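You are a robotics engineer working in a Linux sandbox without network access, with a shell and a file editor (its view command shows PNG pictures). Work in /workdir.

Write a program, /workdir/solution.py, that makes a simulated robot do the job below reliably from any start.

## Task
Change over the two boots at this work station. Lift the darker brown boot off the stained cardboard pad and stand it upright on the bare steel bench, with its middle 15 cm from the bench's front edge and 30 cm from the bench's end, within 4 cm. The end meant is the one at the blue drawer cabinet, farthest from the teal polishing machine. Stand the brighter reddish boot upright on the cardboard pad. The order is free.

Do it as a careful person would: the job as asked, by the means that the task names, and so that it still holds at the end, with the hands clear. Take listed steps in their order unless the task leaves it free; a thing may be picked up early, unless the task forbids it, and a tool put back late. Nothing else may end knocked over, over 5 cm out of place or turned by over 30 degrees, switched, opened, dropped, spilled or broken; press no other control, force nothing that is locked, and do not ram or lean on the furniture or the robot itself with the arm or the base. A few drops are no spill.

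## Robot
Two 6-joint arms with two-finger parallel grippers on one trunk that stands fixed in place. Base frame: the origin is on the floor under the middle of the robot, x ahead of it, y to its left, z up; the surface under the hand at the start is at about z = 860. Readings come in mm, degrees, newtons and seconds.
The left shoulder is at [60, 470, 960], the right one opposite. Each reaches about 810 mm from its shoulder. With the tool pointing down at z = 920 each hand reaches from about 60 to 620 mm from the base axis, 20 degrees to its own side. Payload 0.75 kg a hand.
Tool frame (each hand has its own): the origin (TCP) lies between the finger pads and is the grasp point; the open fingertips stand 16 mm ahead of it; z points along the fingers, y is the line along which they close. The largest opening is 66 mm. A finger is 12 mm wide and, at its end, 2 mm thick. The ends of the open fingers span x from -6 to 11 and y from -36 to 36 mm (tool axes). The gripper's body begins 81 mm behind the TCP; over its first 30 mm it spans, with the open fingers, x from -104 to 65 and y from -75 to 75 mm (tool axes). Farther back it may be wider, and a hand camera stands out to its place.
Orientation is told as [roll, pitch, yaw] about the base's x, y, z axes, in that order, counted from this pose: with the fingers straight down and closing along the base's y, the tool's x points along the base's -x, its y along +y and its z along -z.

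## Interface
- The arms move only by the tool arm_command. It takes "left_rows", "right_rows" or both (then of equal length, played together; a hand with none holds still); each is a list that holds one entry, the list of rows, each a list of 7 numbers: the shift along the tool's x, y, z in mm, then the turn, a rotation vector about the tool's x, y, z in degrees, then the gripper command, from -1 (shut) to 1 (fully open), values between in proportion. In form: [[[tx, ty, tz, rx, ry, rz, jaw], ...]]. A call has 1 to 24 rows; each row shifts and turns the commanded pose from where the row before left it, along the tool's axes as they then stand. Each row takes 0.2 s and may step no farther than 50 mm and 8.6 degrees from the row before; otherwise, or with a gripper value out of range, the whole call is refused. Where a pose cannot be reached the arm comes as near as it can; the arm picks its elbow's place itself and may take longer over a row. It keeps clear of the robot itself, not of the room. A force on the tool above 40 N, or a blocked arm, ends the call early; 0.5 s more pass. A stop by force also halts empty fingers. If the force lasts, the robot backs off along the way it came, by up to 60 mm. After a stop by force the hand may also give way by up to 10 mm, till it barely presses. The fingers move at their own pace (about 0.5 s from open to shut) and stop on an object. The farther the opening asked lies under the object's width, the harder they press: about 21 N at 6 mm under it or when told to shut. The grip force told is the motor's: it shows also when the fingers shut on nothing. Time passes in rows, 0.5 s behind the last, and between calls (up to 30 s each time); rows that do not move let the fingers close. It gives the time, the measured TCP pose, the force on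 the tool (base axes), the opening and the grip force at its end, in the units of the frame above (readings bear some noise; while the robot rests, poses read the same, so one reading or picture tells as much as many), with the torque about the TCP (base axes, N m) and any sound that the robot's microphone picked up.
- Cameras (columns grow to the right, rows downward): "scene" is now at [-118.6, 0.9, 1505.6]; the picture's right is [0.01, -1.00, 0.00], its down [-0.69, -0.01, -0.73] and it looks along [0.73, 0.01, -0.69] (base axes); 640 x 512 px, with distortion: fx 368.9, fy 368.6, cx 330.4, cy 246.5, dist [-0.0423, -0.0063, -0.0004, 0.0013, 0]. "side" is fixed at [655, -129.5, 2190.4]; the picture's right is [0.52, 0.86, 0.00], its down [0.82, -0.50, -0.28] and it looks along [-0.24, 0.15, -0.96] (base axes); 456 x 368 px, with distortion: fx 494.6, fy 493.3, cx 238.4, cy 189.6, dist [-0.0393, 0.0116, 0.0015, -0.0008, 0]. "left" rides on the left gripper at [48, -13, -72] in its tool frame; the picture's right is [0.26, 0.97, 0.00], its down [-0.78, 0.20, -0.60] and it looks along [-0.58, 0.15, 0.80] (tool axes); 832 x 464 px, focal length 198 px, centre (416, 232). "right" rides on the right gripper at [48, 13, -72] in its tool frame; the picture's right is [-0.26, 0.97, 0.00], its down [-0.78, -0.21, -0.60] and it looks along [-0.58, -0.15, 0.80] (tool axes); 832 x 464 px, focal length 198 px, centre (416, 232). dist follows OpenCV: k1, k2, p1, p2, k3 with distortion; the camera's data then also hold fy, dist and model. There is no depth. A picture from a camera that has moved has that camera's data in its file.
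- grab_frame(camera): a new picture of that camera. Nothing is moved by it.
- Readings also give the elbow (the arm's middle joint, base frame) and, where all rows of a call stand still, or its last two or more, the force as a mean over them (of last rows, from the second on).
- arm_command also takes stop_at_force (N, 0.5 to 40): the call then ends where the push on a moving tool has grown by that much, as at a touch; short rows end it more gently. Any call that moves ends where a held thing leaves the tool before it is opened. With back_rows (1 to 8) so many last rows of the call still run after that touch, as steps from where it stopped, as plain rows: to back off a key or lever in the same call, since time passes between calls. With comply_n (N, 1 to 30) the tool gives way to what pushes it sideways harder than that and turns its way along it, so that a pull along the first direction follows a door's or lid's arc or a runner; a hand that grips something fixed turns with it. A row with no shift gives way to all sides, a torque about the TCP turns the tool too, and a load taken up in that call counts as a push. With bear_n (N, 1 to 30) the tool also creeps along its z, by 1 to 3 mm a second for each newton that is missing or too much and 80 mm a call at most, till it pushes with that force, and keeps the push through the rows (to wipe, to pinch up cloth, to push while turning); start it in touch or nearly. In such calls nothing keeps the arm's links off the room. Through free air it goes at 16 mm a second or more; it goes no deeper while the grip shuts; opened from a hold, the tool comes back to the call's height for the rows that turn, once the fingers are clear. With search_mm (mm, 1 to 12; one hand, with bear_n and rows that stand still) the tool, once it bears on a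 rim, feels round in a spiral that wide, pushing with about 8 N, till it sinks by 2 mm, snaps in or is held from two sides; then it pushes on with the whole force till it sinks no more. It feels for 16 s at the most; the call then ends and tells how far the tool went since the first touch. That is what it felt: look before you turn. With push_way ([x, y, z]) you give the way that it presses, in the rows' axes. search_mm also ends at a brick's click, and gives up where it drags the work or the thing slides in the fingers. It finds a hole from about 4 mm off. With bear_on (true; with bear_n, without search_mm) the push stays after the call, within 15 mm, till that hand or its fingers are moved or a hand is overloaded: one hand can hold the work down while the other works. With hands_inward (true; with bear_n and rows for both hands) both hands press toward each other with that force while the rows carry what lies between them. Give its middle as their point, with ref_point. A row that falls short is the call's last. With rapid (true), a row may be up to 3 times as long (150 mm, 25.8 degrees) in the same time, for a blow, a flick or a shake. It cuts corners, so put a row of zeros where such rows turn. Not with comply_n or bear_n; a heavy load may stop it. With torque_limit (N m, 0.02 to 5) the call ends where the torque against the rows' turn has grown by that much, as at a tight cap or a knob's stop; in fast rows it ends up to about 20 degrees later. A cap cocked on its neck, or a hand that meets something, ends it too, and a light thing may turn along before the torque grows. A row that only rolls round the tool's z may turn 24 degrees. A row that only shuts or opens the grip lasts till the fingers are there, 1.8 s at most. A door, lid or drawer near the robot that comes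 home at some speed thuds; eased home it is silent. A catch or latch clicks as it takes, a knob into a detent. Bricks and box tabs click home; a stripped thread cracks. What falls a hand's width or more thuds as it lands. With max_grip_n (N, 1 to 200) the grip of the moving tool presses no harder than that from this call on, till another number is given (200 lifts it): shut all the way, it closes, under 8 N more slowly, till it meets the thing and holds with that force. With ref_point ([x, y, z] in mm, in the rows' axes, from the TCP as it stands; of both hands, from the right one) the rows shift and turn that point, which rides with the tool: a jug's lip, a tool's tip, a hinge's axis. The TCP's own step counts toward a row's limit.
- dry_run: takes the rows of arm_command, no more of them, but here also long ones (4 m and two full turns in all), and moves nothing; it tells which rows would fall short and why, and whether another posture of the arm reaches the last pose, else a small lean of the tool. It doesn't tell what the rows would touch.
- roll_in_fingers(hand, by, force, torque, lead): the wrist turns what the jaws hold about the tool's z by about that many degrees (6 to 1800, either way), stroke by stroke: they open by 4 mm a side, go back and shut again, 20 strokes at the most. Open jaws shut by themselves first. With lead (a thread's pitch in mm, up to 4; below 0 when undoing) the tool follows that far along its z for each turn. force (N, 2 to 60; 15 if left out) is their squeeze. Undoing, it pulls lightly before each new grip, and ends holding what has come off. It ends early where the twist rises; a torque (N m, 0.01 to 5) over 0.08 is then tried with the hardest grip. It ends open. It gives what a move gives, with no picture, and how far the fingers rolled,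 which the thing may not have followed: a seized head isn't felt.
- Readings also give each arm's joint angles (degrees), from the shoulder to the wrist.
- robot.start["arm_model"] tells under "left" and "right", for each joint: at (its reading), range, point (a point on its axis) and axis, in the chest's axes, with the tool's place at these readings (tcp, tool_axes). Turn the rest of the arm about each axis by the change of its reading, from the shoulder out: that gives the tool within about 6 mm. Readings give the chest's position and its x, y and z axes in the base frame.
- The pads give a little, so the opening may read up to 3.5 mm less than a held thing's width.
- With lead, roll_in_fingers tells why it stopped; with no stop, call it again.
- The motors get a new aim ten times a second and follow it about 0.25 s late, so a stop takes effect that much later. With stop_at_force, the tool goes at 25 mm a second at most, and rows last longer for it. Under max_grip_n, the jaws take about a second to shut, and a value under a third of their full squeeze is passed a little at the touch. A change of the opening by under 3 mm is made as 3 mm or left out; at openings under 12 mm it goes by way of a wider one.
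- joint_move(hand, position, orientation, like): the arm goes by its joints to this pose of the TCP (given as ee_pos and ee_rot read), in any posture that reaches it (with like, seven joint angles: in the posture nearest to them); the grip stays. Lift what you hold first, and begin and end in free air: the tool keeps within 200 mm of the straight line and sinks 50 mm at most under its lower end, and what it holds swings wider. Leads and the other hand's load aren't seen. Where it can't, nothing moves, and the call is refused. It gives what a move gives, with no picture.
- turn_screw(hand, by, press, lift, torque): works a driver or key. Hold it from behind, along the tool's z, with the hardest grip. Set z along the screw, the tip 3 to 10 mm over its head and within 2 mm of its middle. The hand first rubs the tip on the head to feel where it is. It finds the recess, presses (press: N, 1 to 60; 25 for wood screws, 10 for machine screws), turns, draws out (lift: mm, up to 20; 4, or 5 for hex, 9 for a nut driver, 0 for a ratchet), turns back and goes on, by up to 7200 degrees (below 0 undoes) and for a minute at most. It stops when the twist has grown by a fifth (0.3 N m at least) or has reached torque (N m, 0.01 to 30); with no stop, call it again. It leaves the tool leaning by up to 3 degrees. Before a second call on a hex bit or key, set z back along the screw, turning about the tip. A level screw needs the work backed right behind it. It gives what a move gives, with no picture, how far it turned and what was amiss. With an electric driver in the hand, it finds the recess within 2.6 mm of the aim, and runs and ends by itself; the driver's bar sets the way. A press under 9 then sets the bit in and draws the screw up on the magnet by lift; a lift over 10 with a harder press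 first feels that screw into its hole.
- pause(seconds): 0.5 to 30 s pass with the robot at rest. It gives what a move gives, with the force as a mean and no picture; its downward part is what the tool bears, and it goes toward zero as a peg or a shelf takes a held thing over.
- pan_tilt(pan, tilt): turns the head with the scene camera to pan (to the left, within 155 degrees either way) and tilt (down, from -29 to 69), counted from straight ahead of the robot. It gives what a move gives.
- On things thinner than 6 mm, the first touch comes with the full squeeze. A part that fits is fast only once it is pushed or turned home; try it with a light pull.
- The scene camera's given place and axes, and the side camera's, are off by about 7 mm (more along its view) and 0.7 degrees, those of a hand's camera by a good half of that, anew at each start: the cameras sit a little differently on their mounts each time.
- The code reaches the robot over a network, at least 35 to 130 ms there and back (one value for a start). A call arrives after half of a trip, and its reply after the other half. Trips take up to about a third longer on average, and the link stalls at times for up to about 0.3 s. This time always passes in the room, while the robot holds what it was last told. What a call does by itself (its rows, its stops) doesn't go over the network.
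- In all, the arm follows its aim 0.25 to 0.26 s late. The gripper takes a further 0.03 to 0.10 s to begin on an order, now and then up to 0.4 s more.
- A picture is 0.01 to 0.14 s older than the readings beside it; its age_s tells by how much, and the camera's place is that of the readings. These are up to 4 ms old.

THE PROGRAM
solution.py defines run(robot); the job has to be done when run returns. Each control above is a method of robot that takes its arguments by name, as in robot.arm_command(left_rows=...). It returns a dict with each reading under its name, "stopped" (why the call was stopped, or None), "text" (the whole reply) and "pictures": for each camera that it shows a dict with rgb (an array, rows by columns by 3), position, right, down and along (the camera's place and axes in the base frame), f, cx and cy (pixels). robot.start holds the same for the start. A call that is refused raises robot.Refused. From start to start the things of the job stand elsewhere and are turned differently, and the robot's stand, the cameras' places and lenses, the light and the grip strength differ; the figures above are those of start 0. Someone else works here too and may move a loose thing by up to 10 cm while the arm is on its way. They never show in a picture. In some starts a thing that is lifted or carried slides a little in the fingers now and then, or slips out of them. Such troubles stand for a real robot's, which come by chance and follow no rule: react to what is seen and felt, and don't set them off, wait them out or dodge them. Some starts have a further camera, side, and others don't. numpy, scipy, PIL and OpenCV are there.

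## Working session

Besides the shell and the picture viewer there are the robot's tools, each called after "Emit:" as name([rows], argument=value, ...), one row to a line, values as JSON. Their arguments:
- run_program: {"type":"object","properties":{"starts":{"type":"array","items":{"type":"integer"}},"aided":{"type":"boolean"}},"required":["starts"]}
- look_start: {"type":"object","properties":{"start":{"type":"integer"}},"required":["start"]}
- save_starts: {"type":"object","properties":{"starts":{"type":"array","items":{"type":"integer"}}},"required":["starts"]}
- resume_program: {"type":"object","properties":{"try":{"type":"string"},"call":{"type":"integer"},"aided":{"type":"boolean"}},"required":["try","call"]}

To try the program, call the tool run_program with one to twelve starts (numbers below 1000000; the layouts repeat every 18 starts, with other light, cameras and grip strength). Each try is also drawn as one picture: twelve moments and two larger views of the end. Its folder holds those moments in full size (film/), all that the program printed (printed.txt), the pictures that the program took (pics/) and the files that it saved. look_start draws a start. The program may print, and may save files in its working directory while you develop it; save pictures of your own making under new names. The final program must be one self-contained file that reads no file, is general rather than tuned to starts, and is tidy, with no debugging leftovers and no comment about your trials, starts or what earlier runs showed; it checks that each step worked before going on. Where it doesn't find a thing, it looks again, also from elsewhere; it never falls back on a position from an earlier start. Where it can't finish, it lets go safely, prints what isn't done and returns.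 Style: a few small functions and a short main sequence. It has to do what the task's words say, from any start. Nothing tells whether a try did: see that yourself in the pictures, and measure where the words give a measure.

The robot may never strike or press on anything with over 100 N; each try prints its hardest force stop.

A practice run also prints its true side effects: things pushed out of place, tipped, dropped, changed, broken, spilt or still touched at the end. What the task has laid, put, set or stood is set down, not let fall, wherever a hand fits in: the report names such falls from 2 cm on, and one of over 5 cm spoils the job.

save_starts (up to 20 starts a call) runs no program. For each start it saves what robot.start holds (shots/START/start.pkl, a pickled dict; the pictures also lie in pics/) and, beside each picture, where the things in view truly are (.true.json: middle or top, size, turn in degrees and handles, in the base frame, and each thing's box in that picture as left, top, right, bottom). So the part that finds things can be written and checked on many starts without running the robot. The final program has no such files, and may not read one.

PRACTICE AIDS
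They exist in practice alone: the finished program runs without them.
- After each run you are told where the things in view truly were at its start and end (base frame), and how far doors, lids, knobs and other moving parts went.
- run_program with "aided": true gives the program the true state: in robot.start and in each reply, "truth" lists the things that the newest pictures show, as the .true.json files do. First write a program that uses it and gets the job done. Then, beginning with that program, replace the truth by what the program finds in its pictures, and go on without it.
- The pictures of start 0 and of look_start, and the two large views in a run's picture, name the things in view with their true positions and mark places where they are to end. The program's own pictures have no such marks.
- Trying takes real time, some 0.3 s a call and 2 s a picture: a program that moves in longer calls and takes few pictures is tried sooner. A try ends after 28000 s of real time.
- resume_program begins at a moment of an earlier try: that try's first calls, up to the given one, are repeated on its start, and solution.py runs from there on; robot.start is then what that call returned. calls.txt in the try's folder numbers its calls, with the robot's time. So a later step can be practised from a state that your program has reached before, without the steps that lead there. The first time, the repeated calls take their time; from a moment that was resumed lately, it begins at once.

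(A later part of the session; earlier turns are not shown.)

View /workdir/dev/b.png

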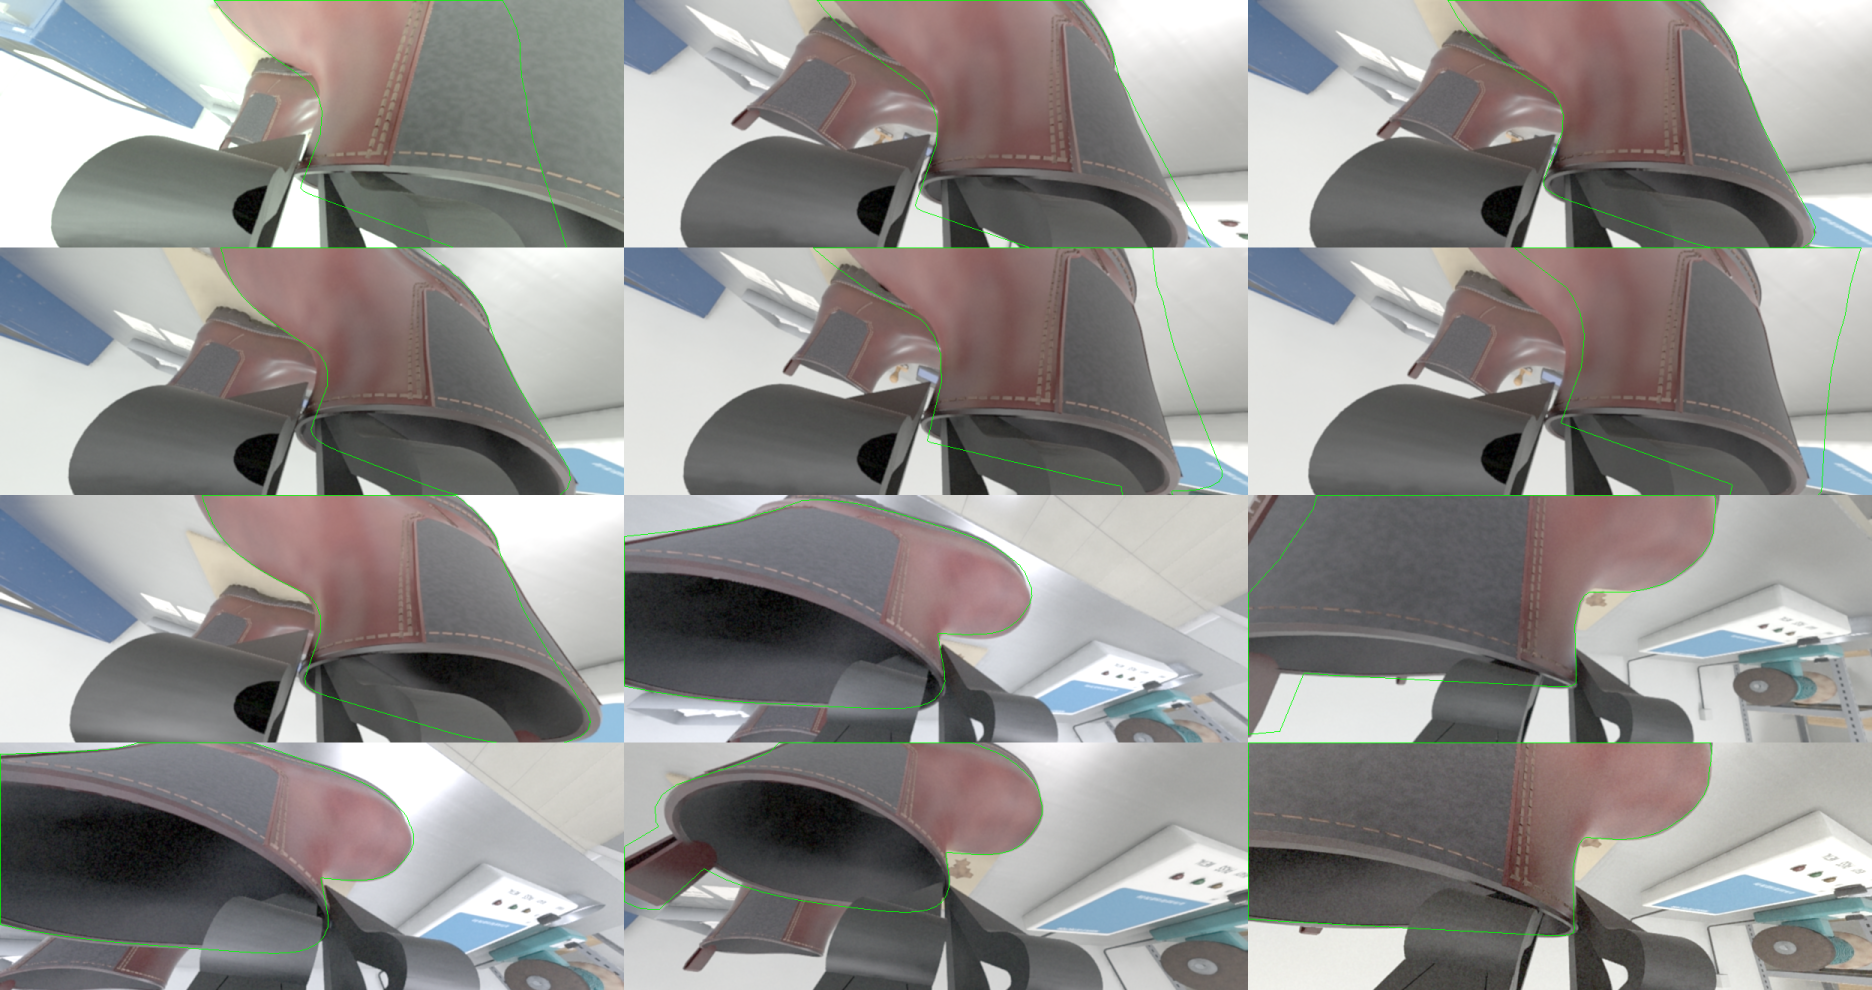

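```bash
cd /workdir; ls -la . dev runs | head -150; cat dev/build.sh; cat dev/core.py
```

```text
.:
total 60
drwxr-xr-x  7 agent agent  4096 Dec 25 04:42 .
drwxr-xr-x 22 root  root   4096 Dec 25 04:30 ..
drwxr-xr-x  2 agent agent  4096 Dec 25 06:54 dev
drwxr-xr-x  2 agent agent  4096 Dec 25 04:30 pics
drwxr-xr-x 44 agent agent  4096 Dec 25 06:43 runs
drwxr-xr-x 40 agent agent  4096 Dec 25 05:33 shots
-rw-r--r--  1 agent agent 32502 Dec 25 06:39 solution.py
drwxr-xr-x  3 agent agent  4096 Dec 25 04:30 start0

dev:
total 11472
drwxr-xr-x 2 agent agent    4096 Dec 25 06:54 .
drwxr-xr-x 7 agent agent    4096 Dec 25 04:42 ..
-rw-r--r-- 1 agent agent     743 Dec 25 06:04 P.pkl
-rw-r--r-- 1 agent agent  701849 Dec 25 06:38 a.png
-rw-r--r-- 1 agent agent    5938 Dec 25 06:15 act.py
-rw-r--r-- 1 agent agent 2153640 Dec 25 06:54 b.png
-rwxr-xr-x 1 agent agent     177 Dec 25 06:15 build.sh
-rw-r--r-- 1 agent agent 1169159 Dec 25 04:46 c.png
-rw-r--r-- 1 agent agent     572 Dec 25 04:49 cam.py
-rw-r--r-- 1 agent agent   12657 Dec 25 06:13 core.py
-rw-r--r-- 1 agent agent   10181 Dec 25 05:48 core_v1.py
-rw-r--r-- 1 agent agent    3641 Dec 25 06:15 dbg.py
-rw-r--r-- 1 agent agent     909 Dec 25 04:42 e1.py
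-rw-r--r-- 1 agent agent    1131 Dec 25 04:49 e2.py
-rw-r--r-- 1 agent agent    2696 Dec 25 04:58 e3.py
-rw-r--r-- 1 agent agent    2759 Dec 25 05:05 e4.py
-rw-r--r-- 1 agent agent    1861 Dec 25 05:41 e5.py
-rw-r--r-- 1 agent agent    1617 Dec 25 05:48 e6.py
-rw-r--r-- 1 agent agent    3298 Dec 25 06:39 e7.py
-rw-r--r-- 1 agent agent    3160 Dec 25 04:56 finger.py
-rw-r--r-- 1 agent agent    2007 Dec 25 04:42 lib0.py
-rw-r--r-- 1 agent agent 2390391 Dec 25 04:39 m0.png
-rw-r--r-- 1 agent agent 2644087 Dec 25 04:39 m1.png
-rw-r--r-- 1 agent agent 2450247 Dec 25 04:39 m2.png
-rw-r--r-- 1 agent agent     816 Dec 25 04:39 mont.py
-rw-r--r-- 1 agent agent    4863 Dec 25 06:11 plan.py
-rw-r--r-- 1 agent agent    4527 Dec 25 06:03 refit.py
-rw-r--r-- 1 agent agent    3799 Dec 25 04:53 shape.pkl
-rw-r--r-- 1 agent agent    2338 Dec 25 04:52 shape.py
-rw-r--r-- 1 agent agent    6233 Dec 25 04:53 shapefit.py
-rw-r--r-- 1 agent agent    5746 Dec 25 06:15 survey.py
-rw-r--r-- 1 agent agent     850 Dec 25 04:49 t1.py
-rw-r--r-- 1 agent agent     727 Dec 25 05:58 t10.py
-rw-r--r-- 1 agent agent     841 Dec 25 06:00 t11.py
-rw-r--r-- 1 agent agent     496 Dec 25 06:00 t12.py
-rw-r--r-- 1 agent agent     435 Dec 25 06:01 t13.py
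-rw-r--r-- 1 agent agent    1988 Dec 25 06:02 t14.py
-rw-r--r-- 1 agent agent    1459 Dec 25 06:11 t15.py
-rw-r--r-- 1 agent agent     740 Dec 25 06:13 t16.py
-rw-r--r-- 1 agent agent     529 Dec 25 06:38 t17.py
-rw-r--r-- 1 agent agent    1552 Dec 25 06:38 t18.py
-rw-r--r-- 1 agent agent    1256 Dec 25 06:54 t19.py
-rw-r--r-- 1 agent agent     875 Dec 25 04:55 t2.py
-rw-r--r-- 1 agent agent    1150 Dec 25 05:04 t3.py
-rw-r--r-- 1 agent agent     288 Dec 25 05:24 t4.py
-rw-r--r-- 1 agent agent    1230 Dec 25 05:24 t5.py
-rw-r--r-- 1 agent agent     768 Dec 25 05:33 t6.py
-rw-r--r-- 1 agent agent     237 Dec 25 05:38 t7.py
-rw-r--r-- 1 agent agent     298 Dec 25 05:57 t8.py
-rw-r--r-- 1 agent agent     531 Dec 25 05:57 t9.py
-rw-r--r-- 1 agent agent     907 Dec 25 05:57 util.py

runs:
total 176
drwxr-xr-x 44 agent agent 4096 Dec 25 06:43 .
drwxr-xr-x  7 agent agent 4096 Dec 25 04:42 ..
drwxr-xr-x  3 agent agent 4096 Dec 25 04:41 002_start9
drwxr-xr-x  4 agent agent 4096 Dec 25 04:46 003_start0
drwxr-xr-x  4 agent agent 4096 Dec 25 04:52 004_start11
drwxr-xr-x  4 agent agent 4096 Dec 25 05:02 005_start3
drwxr-xr-x  4 agent agent 4096 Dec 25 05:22 006_start4
drwxr-xr-x  4 agent agent 4096 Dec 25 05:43 008_start1
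drwxr-xr-x  4 agent agent 4096 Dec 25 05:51 009_start18
drwxr-xr-x  4 agent agent 4096 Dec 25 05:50 009_start19
drwxr-xr-x  4 agent agent 4096 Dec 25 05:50 009_start20
drwxr-xr-x  4 agent agent 4096 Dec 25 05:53 009_start21
drwxr-xr-x  4 agent agent 4096 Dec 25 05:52 009_start22
drwxr-xr-x  4 agent agent 4096 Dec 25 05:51 009_start23
drwxr-xr-x  4 agent agent 4096 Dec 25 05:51 009_start24
drwxr-xr-x  4 agent agent 4096 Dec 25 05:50 009_start25
drwxr-xr-x  4 agent agent 4096 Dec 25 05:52 009_start26
drwxr-xr-x  4 agent agent 4096 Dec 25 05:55 010_start27
drwxr-xr-x  4 agent agent 4096 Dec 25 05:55 010_start28
drwxr-xr-x  4 agent agent 4096 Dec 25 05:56 010_start29
drwxr-xr-x  4 agent agent 4096 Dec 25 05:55 010_start30
drwxr-xr-x  4 agent agent 4096 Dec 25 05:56 010_start31
drwxr-xr-x  4 agent agent 4096 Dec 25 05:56 010_start32
drwxr-xr-x  4 agent agent 4096 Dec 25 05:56 010_start33
drwxr-xr-x  4 agent agent 4096 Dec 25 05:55 010_start34
drwxr-xr-x  4 agent agent 4096 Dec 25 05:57 010_start35
drwxr-xr-x  4 agent agent 4096 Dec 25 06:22 011_start18
drwxr-xr-x  4 agent agent 4096 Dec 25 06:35 011_start19
drwxr-xr-x  4 agent agent 4096 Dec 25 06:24 011_start20
drwxr-xr-x  4 agent agent 4096 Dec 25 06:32 011_start21
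drwxr-xr-x  4 agent agent 4096 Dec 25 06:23 011_start24
drwxr-xr-x  4 agent agent 4096 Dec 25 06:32 011_start27
drwxr-xr-x  4 agent agent 4096 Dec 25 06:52 012_start18
drwxr-xr-x  4 agent agent 4096 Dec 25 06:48 012_start19
drwxr-xr-x  4 agent agent 4096 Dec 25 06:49 012_start20
drwxr-xr-x  4 agent agent 4096 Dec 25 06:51 012_start22
drwxr-xr-x  4 agent agent 4096 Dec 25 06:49 012_start23
drwxr-xr-x  4 agent agent 4096 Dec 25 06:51 012_start24
drwxr-xr-x  4 agent agent 4096 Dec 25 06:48 012_start25
drwxr-xr-x  4 agent agent 4096 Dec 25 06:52 012_start26
drwxr-xr-x  4 agent agent 4096 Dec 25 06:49 012_start28
drwxr-xr-x  4 agent agent 4096 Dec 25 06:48 012_start29
drwxr-xr-x  4 agent agent 4096 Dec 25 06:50 012_start30
drwxr-xr-x  4 agent agent 4096 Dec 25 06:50 012_start34
#!/bin/bash
cd /workdir; cat dev/core.py dev/survey.py dev/plan.py dev/act.py $1 > solution.py; python3 -c "import ast;ast.parse(open('solution.py').read())"; wc -l solution.py
"""Changes over two boots: the dark one to its place on the bench, the reddish one onto the pad.

Lengths are in mm and angles in degrees; a pose is a 4 x 4 matrix in the base frame.
"""
from collections import namedtuple
from itertools import product

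import cv2
import numpy as np
from numpy.linalg import inv, norm
from scipy.ndimage import map_coordinates, minimum_filter
from scipy.spatial.transform import Rotation

BENCH_Z = 860
DARK_PLACE = (150, 300)  # from the bench's front edge, and from its end
EDGE_ROUNDING = 4  # the rounded front edge looks this much nearer than it is

SHOULDERS = {'left': np.array([60.0, 470, 960]), 'right': np.array([60.0, -470, 960])}
ARM_LENGTH, HAND_LENGTH = 606, 200  # shoulder to wrist, wrist to TCP
SHOULDER_PLAY = 0.8  # how far friction holds the shoulder behind its command

# The boot's frame: origin under its middle, x to the toe, z up.
# Level cuts through it: height, back, front, half width at the back and at the front.
BOOT_CUTS = np.array([
    [0, -130, 124, 37.5, 53], [28, -132, 133, 41.5, 52], [40, -131.5, 130.5, 41.5, 49],
    [52, -132.5, 126.5, 40.5, 49], [64, -133, 104, 39.5, 43.5], [76, -129.5, 46.5, 38.5, 39.5],
    [88, -127.5, 26, 38.5, 39.5], [102, -125, 11, 38, 39.5], [120, -123, 0, 38, 39.5],
    [142, -124, -6, 37.5, 40], [167, -129, -6.5, 37.5, 39]])
# The front of the shaft is pinched: it lies about over the centre of mass.
GRIP = np.array([-8.0, 0.0, 157.0])

LIFT = 32  # low, so that a boot which slips out lands on its sole

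Model = namedtuple('Model', 'parts points')  # convex pieces, and points on the surface
Scene = namedtuple('Scene', 'view bench pad pad_size boots')  # pad and boots in the bench's frame
Goal = namedtuple('Goal', 'place yaw on_pad')  # in the bench's frame; a yaw of None is free
Hold = namedtuple('Hold', 'hand side tilt')  # the side of the boot that the hand leans to
Leg = namedtuple('Leg', 'hold path cost')  # one lift of a boot; the cost is that of all its legs


# ---------------------------------------------------------------- geometry

def frame(position=(0, 0, 0), turn=(0, 0, 0)):
    pose = np.eye(4)
    pose[:3, :3] = Rotation.from_rotvec(turn, degrees=True).as_matrix()
    pose[:3, 3] = position
    return pose


def upright(x, y, z, yaw):
    return frame((x, y, z), (0, 0, yaw))


def transform(pose, points):
    return np.asarray(points) @ pose[:3, :3].T + pose[:3, 3]


def transform_all(poses, points):
    return (poses[..., :3, :3] @ points.T + poses[..., :3, 3:]).swapaxes(-1, -2)


def turn_of(pose):
    return Rotation.from_matrix(pose[:3, :3]).as_rotvec(degrees=True)


def yaw_of(pose):
    return np.degrees(np.arctan2(pose[1, 0], pose[0, 0]))


def wrap(angle, period=360):
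    return (angle + period / 2) % period - period / 2


def between(a, b, shares):
    return np.concatenate([a + (b - a) * share for share in shares])


def box(low, high):
    return np.array(list(product(*zip(low, high))), float)


def boot_model():
    angle = np.linspace(0, 2 * np.pi, 48, endpoint=False)
    angle += 0.2 * np.sin(2 * angle)  # more points along the flat sides
    rings = []
    for z, back, front, back_width, front_width in BOOT_CUTS:
        roundness = 0.61 + 0.3 * min(1, z / 120)
        c, s = (np.sign(v) * abs(v) ** roundness for v in (np.cos(angle), np.sin(angle)))
        u = (c + 1) / 2
        rings.append(np.stack([back + (front - back) * u,
                               s * (back_width + (front_width - back_width) * u), z + 0 * u], 1))
    rings[-1][:, 2] += 2.2 * c + 7.5 * c ** 2  # the rim rises at the front and back
    pairs = list(zip(rings, rings[1:]))
    tab = box((-134, -8, 160), (-129, 8, 196))
    points = np.vstack([between(a, b, (0, 0.5)) for a, b in pairs]
                       + [rings[-1], between(tab[::2], tab[1::2], (0.4, 0.6, 0.8, 1))])
    arch = (abs(points[:, 0] + 15) < 45) & (points[:, 2] < 52)  # hollow, unlike the convex pieces
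    return Model([np.vstack(pair) for pair in pairs] + [tab], points[~arch])


def fingertip_model():
    tip = np.array([[-2.6, 33.1, 16], [7.1, 33.1, 16], [7.1, 34.6, 16], [-2.6, 34.6, 16]])
    root = np.array([[-13.2, 35.8, -15], [13.2, 35.8, -15], [13.2, 48.6, -15], [-13.2, 48.6, -15]])
    part = np.vstack([tip, root])
    points = np.vstack([between(tip, root, np.linspace(0, 0.85, 12)),
                        between(tip, np.roll(tip, 1, 0), (0.25, 0.5, 0.75))])
    mirror = [1, -1, 1]
    return Model([part, part * mirror], np.vstack([points, points * mirror]))


BOOT = boot_model()
FINGERTIPS = fingertip_model()


# ---------------------------------------------------------------- pictures

def sample(image, pixels):
    return map_coordinates(image, [pixels[..., 1], pixels[..., 0]], order=1)


def camera_pose(picture):
    pose = frame(picture['position'])
    pose[:3, :3] = Rotation.from_matrix(
        np.array([picture['right'], picture['down'], picture['along']]).T).as_matrix()
    return pose


class View:
    """A picture freed of lens distortion, colour cast and exposure."""

    def __init__(self, picture):
        self.pose = camera_pose(picture)
        self.focal = np.array([picture['f'], picture.get('fy') or picture['f']])
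        self.centre = np.array([picture['cx'], picture['cy']])
        rgb = np.ascontiguousarray(picture['rgb'])
        if picture.get('dist') is not None:
            lens = np.diag([*self.focal, 1.0])
            lens[:2, 2] = self.centre
            rgb = cv2.undistort(rgb, lens, np.array(picture['dist'], float))
        green = rgb[..., 1]
        low, high = np.percentile(green, [65, 95])
        white = np.median(rgb[(green >= low) & (green <= high)], axis=0)
        self.rgb = cv2.GaussianBlur((rgb / white).astype(np.float32), (0, 0), 0.7)
        self.light = np.clip(self.rgb[..., 1], 0.1, 0.55)

    def project(self, points):
        local = (points - self.pose[:3, 3]) @ self.pose[:3, :3]
        return local[..., :2] / np.maximum(local[..., 2:], 5) * self.focal + self.centre

    def cover(self, parts, pose=np.eye(4), margin=0):
        """The pixels that these convex pieces cover."""
        mask = np.zeros(self.light.shape, np.uint8)
        for part in parts:
            corners = np.round(16 * self.project(transform(pose, part))).astype(np.int32)
            cv2.fillConvexPoly(mask, cv2.convexHull(corners), 1, shift=4)
        return cv2.dilate(mask, np.ones((2 * margin + 1,) * 2, np.uint8))


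def match_outline(view, model, pose, free, reach):
    """Pairs the model's outline with dark-to-light edges of the picture.

    Gives the model's points, their edges, the outward normals and the number of points tried.
    """
    mask = cv2.GaussianBlur(view.cover(model.parts, pose).astype(np.float32), (0, 0), 1.2)
    pixels = view.project(transform(pose, model.points))
    visible = (sample(mask, pixels) < 0.78) & (sample(free, pixels) > 0.99)
    points, pixels = model.points[visible], pixels[visible]
    normals = np.stack([sample(mask, pixels - d) - sample(mask, pixels + d) for d in np.eye(2)], 1)
    normals /= norm(normals, axis=1, keepdims=True) + 1e-9
    offsets = np.arange(-reach, reach + 0.1, 0.25)
    line = pixels[:, None] + offsets[:, None] * normals[:, None]
    step = 1.25 * normals[:, None]
    rise = sample(view.light, line + step) - sample(view.light, line - step)
    rise *= sample(free, line) > 0.99
    best = rise.argmax(1)
    found = (rise.max(1) > 0.1) & (best > 0) & (best < len(offsets) - 1)
    edges = line[np.arange(len(best)), best]
    return points[found], edges[found], normals[found], len(points)


def fit_outline(view, model, guess, pivot, spread, reaches, hidden=None):
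    """Moves the model from the guess, about its pivot, till its outline lies on the picture's.

    spread is how far the guess may be off, in three shifts and three turns.
    Gives the pose and the share of the visible outline that fits.
    """
    free = np.zeros(view.light.shape, np.float32)
    free[3:-3, 3:-3] = 1
    if hidden is not None:
        free[hidden > 0] = 0

    def posed(change):
        return guess @ frame(pivot + change[:3] * spread[:3], change[3:] * spread[3:]) @ frame(-pivot)

    def misses(change):
        return ((view.project(transform(posed(change), points)) - edges) * normals).sum(1)

    change, spread = np.zeros(6), np.array(spread, float)
    for reach in reaches:
        points, edges, normals, tried = match_outline(view, model, posed(change), free, reach)
        for _ in range(4):
            miss = misses(change)
            slope = np.stack([(misses(change + d) - miss) * 1e3 for d in np.eye(6) / 1e3], 1)
            scale = max(1, reach / 4)
            weighted = slope.T / (scale ** 2 + miss ** 2)
            change -= np.linalg.solve(weighted @ slope + np.eye(6), weighted @ miss + change)
    return posed(change), np.sum(abs(misses(change)) < 1.5) / max(tried, 30)


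# ---------------------------------------------------------------- arms

def tool_pose(reading, hand):
    pose = frame(reading[hand + '_ee_pos'])
    pose[:3, :3] = Rotation.from_euler('xyz', reading[hand + '_ee_rot'], degrees=True).as_matrix()
    return pose @ frame(turn=(0, 180, 0))


def finger_parts(opening):
    part = np.array([[-3, 0, 16], [7, 0, 16], [7, 2, 16], [-3, 2, 16],
                     [-22, 0, -60], [22, 0, -60], [19, 42, -45], [-22, 42, -45]]) + [0, opening / 2, 0]
    return [part, part * [1, -1, 1]]


def posture(hand, tool):
    """For tool poses: the wrist's distance and bearing from the shoulder, and its elevation."""
    wrist = tool[..., :3, 3] - HAND_LENGTH * tool[..., :3, 2] - SHOULDERS[hand]
    span = norm(wrist, axis=-1)
    bearing = np.arctan2(wrist[..., 1], wrist[..., 0])
    return span, bearing, np.arcsin(wrist[..., 2] / span), np.arccos(np.minimum(span / ARM_LENGTH, 1))


class Arm:
    def __init__(self, robot, hand):
        self.robot, self.hand = robot, hand
        self.reading = robot.start
        self.jaw = 1.0
        self.rising = 0.0  # the side of its friction that the shoulder is on, -1 to 1
        self.mount = inv(self.pose) @ camera_pose(robot.start['pictures'][hand])
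        self.mount_error = np.eye(4)

    @property
    def pose(self):
        return tool_pose(self.reading, self.hand)

    @property
    def opening(self):
        return self.reading[self.hand + '_grip_width']

    def send(self, rows):
        for first in range(0, len(rows), 24):
            self.reading = self.robot.arm_command(**{self.hand + '_rows': [rows[first:first + 24]]})
            if self.reading['stopped']:
                return False
        return True

    def move(self, target, step=28, turn_step=6.5):
        """Goes straight from the measured pose, so that the sag is made up for."""
        start = last = self.pose
        shift, turn = target[:3, 3] - start[:3, 3], turn_of(inv(start) @ target)
        count = int(max(norm(shift) / step, norm(turn) / turn_step)) + 1
        shoulder, rising, rows = SHOULDERS[self.hand], self.rising, []
        pitch = sum(posture(self.hand, start)[2:])
        for share in np.arange(1, count + 1) / count:
            pose = frame(share * shift) @ start @ frame(turn=share * turn)
            _, bearing, elevation, fold = posture(self.hand, pose)
            self.rising = np.clip(self.rising + 2 * np.degrees(elevation + fold - pitch), -1, 1)
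            pitch = elevation + fold
            swing = SHOULDER_PLAY * (self.rising - rising) * np.array([np.sin(bearing), -np.cos(bearing), 0])
            aim = frame(shoulder, swing) @ frame(-shoulder) @ pose
            row, last = inv(last) @ aim, aim
            rows.append([*row[:3, 3].tolist(), *turn_of(row).tolist(), self.jaw])
        return self.send(rows)

    def grip(self, jaw):
        self.jaw = jaw
        return self.send([[0, 0, 0, 0, 0, 0, jaw]] * 2)

    def park(self):
        height = self.pose[2, 3]
        if height < 1100:
            self.move(frame((0, 0, 1120 - height)) @ self.pose)
        target = frame((400, SHOULDERS[self.hand][1], 1170), (0, 120, 0))
        if norm(target[:3, 3] - self.pose[:3, 3]) > 50:
            self.move(target)

    def look(self):
        """The hand camera's view and the tool's pose at that moment."""
        view = View(self.robot.grab_frame(camera=self.hand)['pictures'][self.hand])
        tool = view.pose @ inv(self.mount)
        view.pose = tool @ self.mount_error @ self.mount
        return view, tool

    def calibrate(self):
        view, tool = self.look()
        seen, share = fit_outline(view, FINGERTIPS, tool, np.zeros(3), (5, 5, 5, 0, 0, 0), (20, 14, 9, 5, 3, 3))
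        self.mount_error = inv(seen) @ tool
        return share
```

```bash
cd /workdir; cat dev/survey.py dev/plan.py
```

```text
# ---------------------------------------------------------------- the survey

def top_view(view, xs, ys):
    """The picture as it lies on the bench top: rows along xs, columns along ys."""
    ground = np.stack(np.broadcast_arrays(xs[:, None], ys, BENCH_Z), -1)
    pixels = view.project(ground).astype(np.float32)
    return cv2.remap(view.rgb, pixels, None, cv2.INTER_LINEAR)


def fit_standing(view, guess, hidden, reaches=(8, 6, 4, 3, 2)):
    """Fits an upright boot, and slides it along the line of sight onto the bench."""
    boot, share = fit_outline(view, BOOT, guess, np.zeros(3), (20, 20, 12, 0, 0, 15), reaches, hidden)
    sight = boot[:3, 3] - view.pose[:3, 3]
    return frame(sight * (BENCH_Z - boot[2, 3]) / sight[2]) @ boot, share


def find_boot(view, hidden):
    """Tries the boot's shape all over the bench, and fits it where it covers the most leather."""
    red, green, _ = np.moveaxis(view.rgb, 2, 0)
    evidence = (green < 0.5) * (1.0 + (red > 1.3 * green))
    evidence = cv2.GaussianBlur(np.where(hidden, 0.7, evidence), (0, 0), 1.5)
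    places = np.array(list(product(range(250, 800, 15), range(-500, 650, 15), [BENCH_Z])))
    fits = []
    for yaw in range(0, 360, 20):
        shape = transform(upright(0, 0, 0, yaw), BOOT.points[::11] * [0.95, 0.85, 1])
        score = sample(evidence, view.project(places[:, None] + shape)).mean(1)
        if score.max() > 0.9:
            fits.append(fit_standing(view, upright(*places[score.argmax()], yaw), hidden))
    return max(fits, key=lambda fit: fit[1], default=(None, 0))


def find_boots(view):
    """The poses of the dark and of the reddish boot, or None."""
    nothing = np.zeros(view.light.shape, np.uint8)
    first, _ = find_boot(view, nothing)
    if first is None:
        return None
    second, _ = find_boot(view, view.cover(BOOT.parts, first, 2))
    if second is None:
        return None
    found = []
    for boot, other in ((first, second), (second, first)):
        hidden = view.cover(BOOT.parts, other, 2)
        boot, share = fit_standing(view, boot, hidden)
        if share < 0.55:
            return None
        colours = view.rgb[view.cover(BOOT.parts, boot) > hidden]
        found.append((np.percentile(colours[:, 0] - colours[:, 1], 75), boot))
    (_, dark), (_, reddish) = sorted(found, key=lambda entry: entry[0])
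    return {'dark': dark, 'reddish': reddish}


def find_pad(view):
    """The pad's pose, x along its length, and its half length and half width, or None."""
    xs, ys = np.arange(200, 900, 2.0), np.arange(-500, 800, 2.0)
    red, green, blue = np.moveaxis(top_view(view, xs, ys), 2, 0)
    tan = ((green > 0.6) & (blue < 0.87 * green) & (red < 1.25 * green)).astype(np.uint8)
    count, labels, stats, _ = cv2.connectedComponentsWithStats(cv2.morphologyEx(tan, cv2.MORPH_OPEN, np.ones((3, 3))))
    pieces = [label for label in range(1, count) if stats[label, cv2.CC_STAT_AREA] > 400]
    if not pieces:
        return None
    rows, columns = np.nonzero(np.isin(labels, pieces))
    (x, y), size, yaw = cv2.minAreaRect(np.float32([xs[rows], ys[columns]]).T)
    return upright(x, y, BENCH_Z, yaw + 90 * (size[1] > size[0])), np.sort(size)[::-1] / 2


def find_edge(view, image, origin, way, half_length):
    """The first straight line, going from origin in about that way, at which the image darkens.

    Gives a pose on the line with x along the way, or None.
    """
    steps = np.arange(0, 640, 2.0)
    grid = np.stack(np.broadcast_arrays(steps[:, None], np.linspace(-half_length, half_length, 60), 0), -1)
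    lines = []
    for yaw in np.arange(way - 10, way + 10.1, 0.25):
        axes = upright(*origin, BENCH_Z, yaw)
        level = sample(image, view.project(transform(axes, grid)))
        drop = np.median(level[:-4] - level[4:], axis=1)
        first = np.argmax(drop > 0.15)
        peak = first + np.argmax(drop[first:first + 6])
        lines.append((drop[peak], axes @ frame((steps[peak + 2], 0, 0))))
    drop, line = max(lines, key=lambda line: line[0])
    return line if drop > 0.15 else None


def find_bench(view):
    """The bench's frame, or None: origin at its front corner by the blue cabinet, y along its front."""
    red, green, blue = np.moveaxis(view.rgb, 2, 0)
    front = find_edge(view, green, (700, -100), 180, 300)
    if front is None:
        return None
    front = front @ frame((-EDGE_ROUNDING, 0, 0), (0, 0, 180))
    unblue = np.minimum(red / (blue + 0.01), 0.95)
    end = find_edge(view, unblue, transform(front, (200, 0, 0))[:2], yaw_of(front) - 90, 130)
    if end is None:
        return None
    return front @ frame((0, (inv(front) @ end)[1, 3], 0))


def scene_view(robot):
    return View(robot.grab_frame(camera='scene')['pictures']['scene'])


def survey(robot):
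    """Finds the bench, the pad and both boots, turning the head until all are seen; or None."""
    for pan, tilt in ((0, 45), (15, 45), (-10, 50), (10, 38), (25, 50)):
        robot.pan_tilt(pan=pan, tilt=tilt)
        view = scene_view(robot)
        bench, pad, boots = find_bench(view), find_pad(view), find_boots(view)
        if all(thing is not None for thing in (bench, pad, boots)):
            return Scene(view, bench, inv(bench) @ pad[0], pad[1],
                         {name: inv(bench) @ boot for name, boot in boots.items()})
    return None


def bared_share(before, now, boot):
    leather = (before.cover(BOOT.parts, boot) > 0) & (before.light < 0.35)
    return np.mean(now.light[leather] > 0.5)


def still_there(robot, scene, names):
    """Whether these boots stand as surveyed: one that has moved bares the bench or the pad."""
    now = scene_view(robot)
    return all(bared_share(scene.view, now, scene.bench @ scene.boots[name]) < 0.02 for name in names)


# ---------------------------------------------------------------- planning

HOLDS = [Hold(*entry) for entry in product(SHOULDERS, (-1, 1), (25, 35, 45))]
CELL, YAW_CELL = 20, 10
LEG_COST = 40
FOOT_BALLS, FOOT_RADIUS = np.array([[x, 0, 40] for x in (-85, -28, 28, 85)]), 50
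GRIPPER_EDGE = np.array(list(product([65], range(-75, 76, 30), (-81, -120))))


def grasp(hold):
    """The tool's pose in the boot's frame; it is pitched against the boot's droop in the fingers."""
    return frame(GRIP, (0, -10, 0)) @ frame(turn=(0, 0, 90 * hold.side)) @ frame(turn=(0, 180 - hold.tilt, 0))


def box_gap(points, pose, half):
    beyond = abs(transform(inv(pose), points)) - half
    return norm(np.maximum(beyond, 0), axis=-1) + np.minimum(beyond.max(-1), 0)


def boot_gap(points, boot):
    foot = box_gap(points, boot, (85, 0, 35)) - FOOT_RADIUS
    shaft = box_gap(points, boot @ frame((-65, 0, 0)), (30, 0, 162)) - 40
    return np.minimum(foot, shaft).min(-1)


def pad_gap(scene, poses):
    """How far boots at these poses are clear of the pad."""
    return box_gap(transform_all(poses, FOOT_BALLS), scene.pad, (*scene.pad_size, 999)).min(-1) - FOOT_RADIUS


def excess(amount, scale):
    return (np.maximum(amount, 0) / scale) ** 2


def work_area(scene):
    """The far corner of the clear strip along the bench's front, which takes in the pad."""
    return scene.pad[:2, 3] + scene.pad_size[::-1] + (10, 70)


def step_costs(scene, poses, holds, obstacles):
    """How unwelcome it is to have the boot at each pose in each hold."""
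    foot, half = transform_all(poses, FOOT_BALLS), work_area(scene) / 2
    outside = box_gap(foot, frame((*half, 0)), (*half, 999)).max(-1) + FOOT_RADIUS
    common = 1 + excess(outside + 20, 6)
    common += sum(excess(35 + FOOT_RADIUS - boot_gap(foot, other), 4) for other in obstacles)
    costs = []
    for hold in holds:
        tools = poses @ grasp(hold)
        raised = frame((0, 0, LIFT + 13)) @ scene.bench @ tools
        span, bearing, _, _ = posture(hold.hand, raised)
        heading = wrap(np.degrees(np.arctan2(raised[..., 1, 2], raised[..., 0, 2]) - bearing))
        edge = transform_all(tools, GRIPPER_EDGE)
        costs.append(common + excess(span - 565, 10) + excess(span - 598, 1) + excess(abs(heading) - 70, 5)
                     + sum(excess(35 - boot_gap(edge, other), 4) for other in obstacles))
    return np.array(costs)


def spread_costs(ending, steps):
    """From each cell, the cost of the cheapest way to a cell where the leg may end."""
    total = ending + steps
    for _ in range(45):
        nearby = minimum_filter(total, (1, 3, 3, 3), mode=('nearest', 'nearest', 'nearest', 'wrap'))
        total = np.minimum(total, steps + nearby)
    return total


def descend(total, ending, cell):
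    """The cells from this one down the costs to the leg's end."""
    moves = np.array(sorted(product((-1, 0, 1), repeat=3), key=norm))
    cells = [cell]
    while True:
        nearby = np.clip(cell + moves, (0, 0, -1), np.subtract(total.shape, (1, 1, 0))) % total.shape
        values = total[tuple(nearby.T)]
        if ending[tuple(cell)] <= values.min() or values.argmin() == 0:
            return np.array(cells)
        cell = nearby[values.argmin()]
        cells.append(cell)


def plan(scene, boot, goal, obstacles, first_holds=HOLDS):
    """The first leg of the best way to the goal; where one hand can't do it, a second one follows."""
    below = np.maximum(boot[:2, 3] // CELL, 0).astype(int)
    above = np.maximum((work_area(scene) - boot[:2, 3]) // CELL, 0).astype(int)
    places = boot[:2, 3] + CELL * np.moveaxis(np.mgrid[-below[0]:above[0] + 1, -below[1]:above[1] + 1], 0, -1)
    yaws = yaw_of(boot) + np.arange(0, 360, YAW_CELL)
    poses = np.tile([upright(0, 0, 0, yaw) for yaw in yaws], (*places.shape[:2], 1, 1, 1))
    poses[..., :2, 3] = places[:, :, None]

    steps = step_costs(scene, poses, HOLDS, obstacles)
    handling = LEG_COST + np.reshape([excess(hold.tilt - 25, 6) for hold in HOLDS], (-1, 1, 1, 1))
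    on_pad_edge = np.minimum(excess(30 - pad_gap(scene, poses), 10), 30)
    arrival = np.where(abs(poses[..., :2, 3] - goal.place).max(-1) <= CELL / 2, 0, np.inf)
    arrival += 0 if goal.yaw is None else excess(abs(wrap(yaws - goal.yaw, 180)), 2)
    arrival += 0 if goal.on_pad else 3 * on_pad_edge
    relay = (spread_costs(arrival, steps) + handling).min(0) + on_pad_edge
    ending = np.minimum(arrival, relay)
    total = spread_costs(ending, steps)

    start = (*below, 0)
    cost, hold = min(((total + handling)[(HOLDS.index(hold), *start)], hold) for hold in first_holds)
    cells = descend(total[HOLDS.index(hold)], ending, np.array(start))
    path = poses[tuple(cells.T)]
    if np.isfinite(arrival[tuple(cells[-1])]):
        path = np.array([*path, upright(*goal.place, 0, yaw_of(path[-1]))])
    return Leg(hold, path, cost)
```

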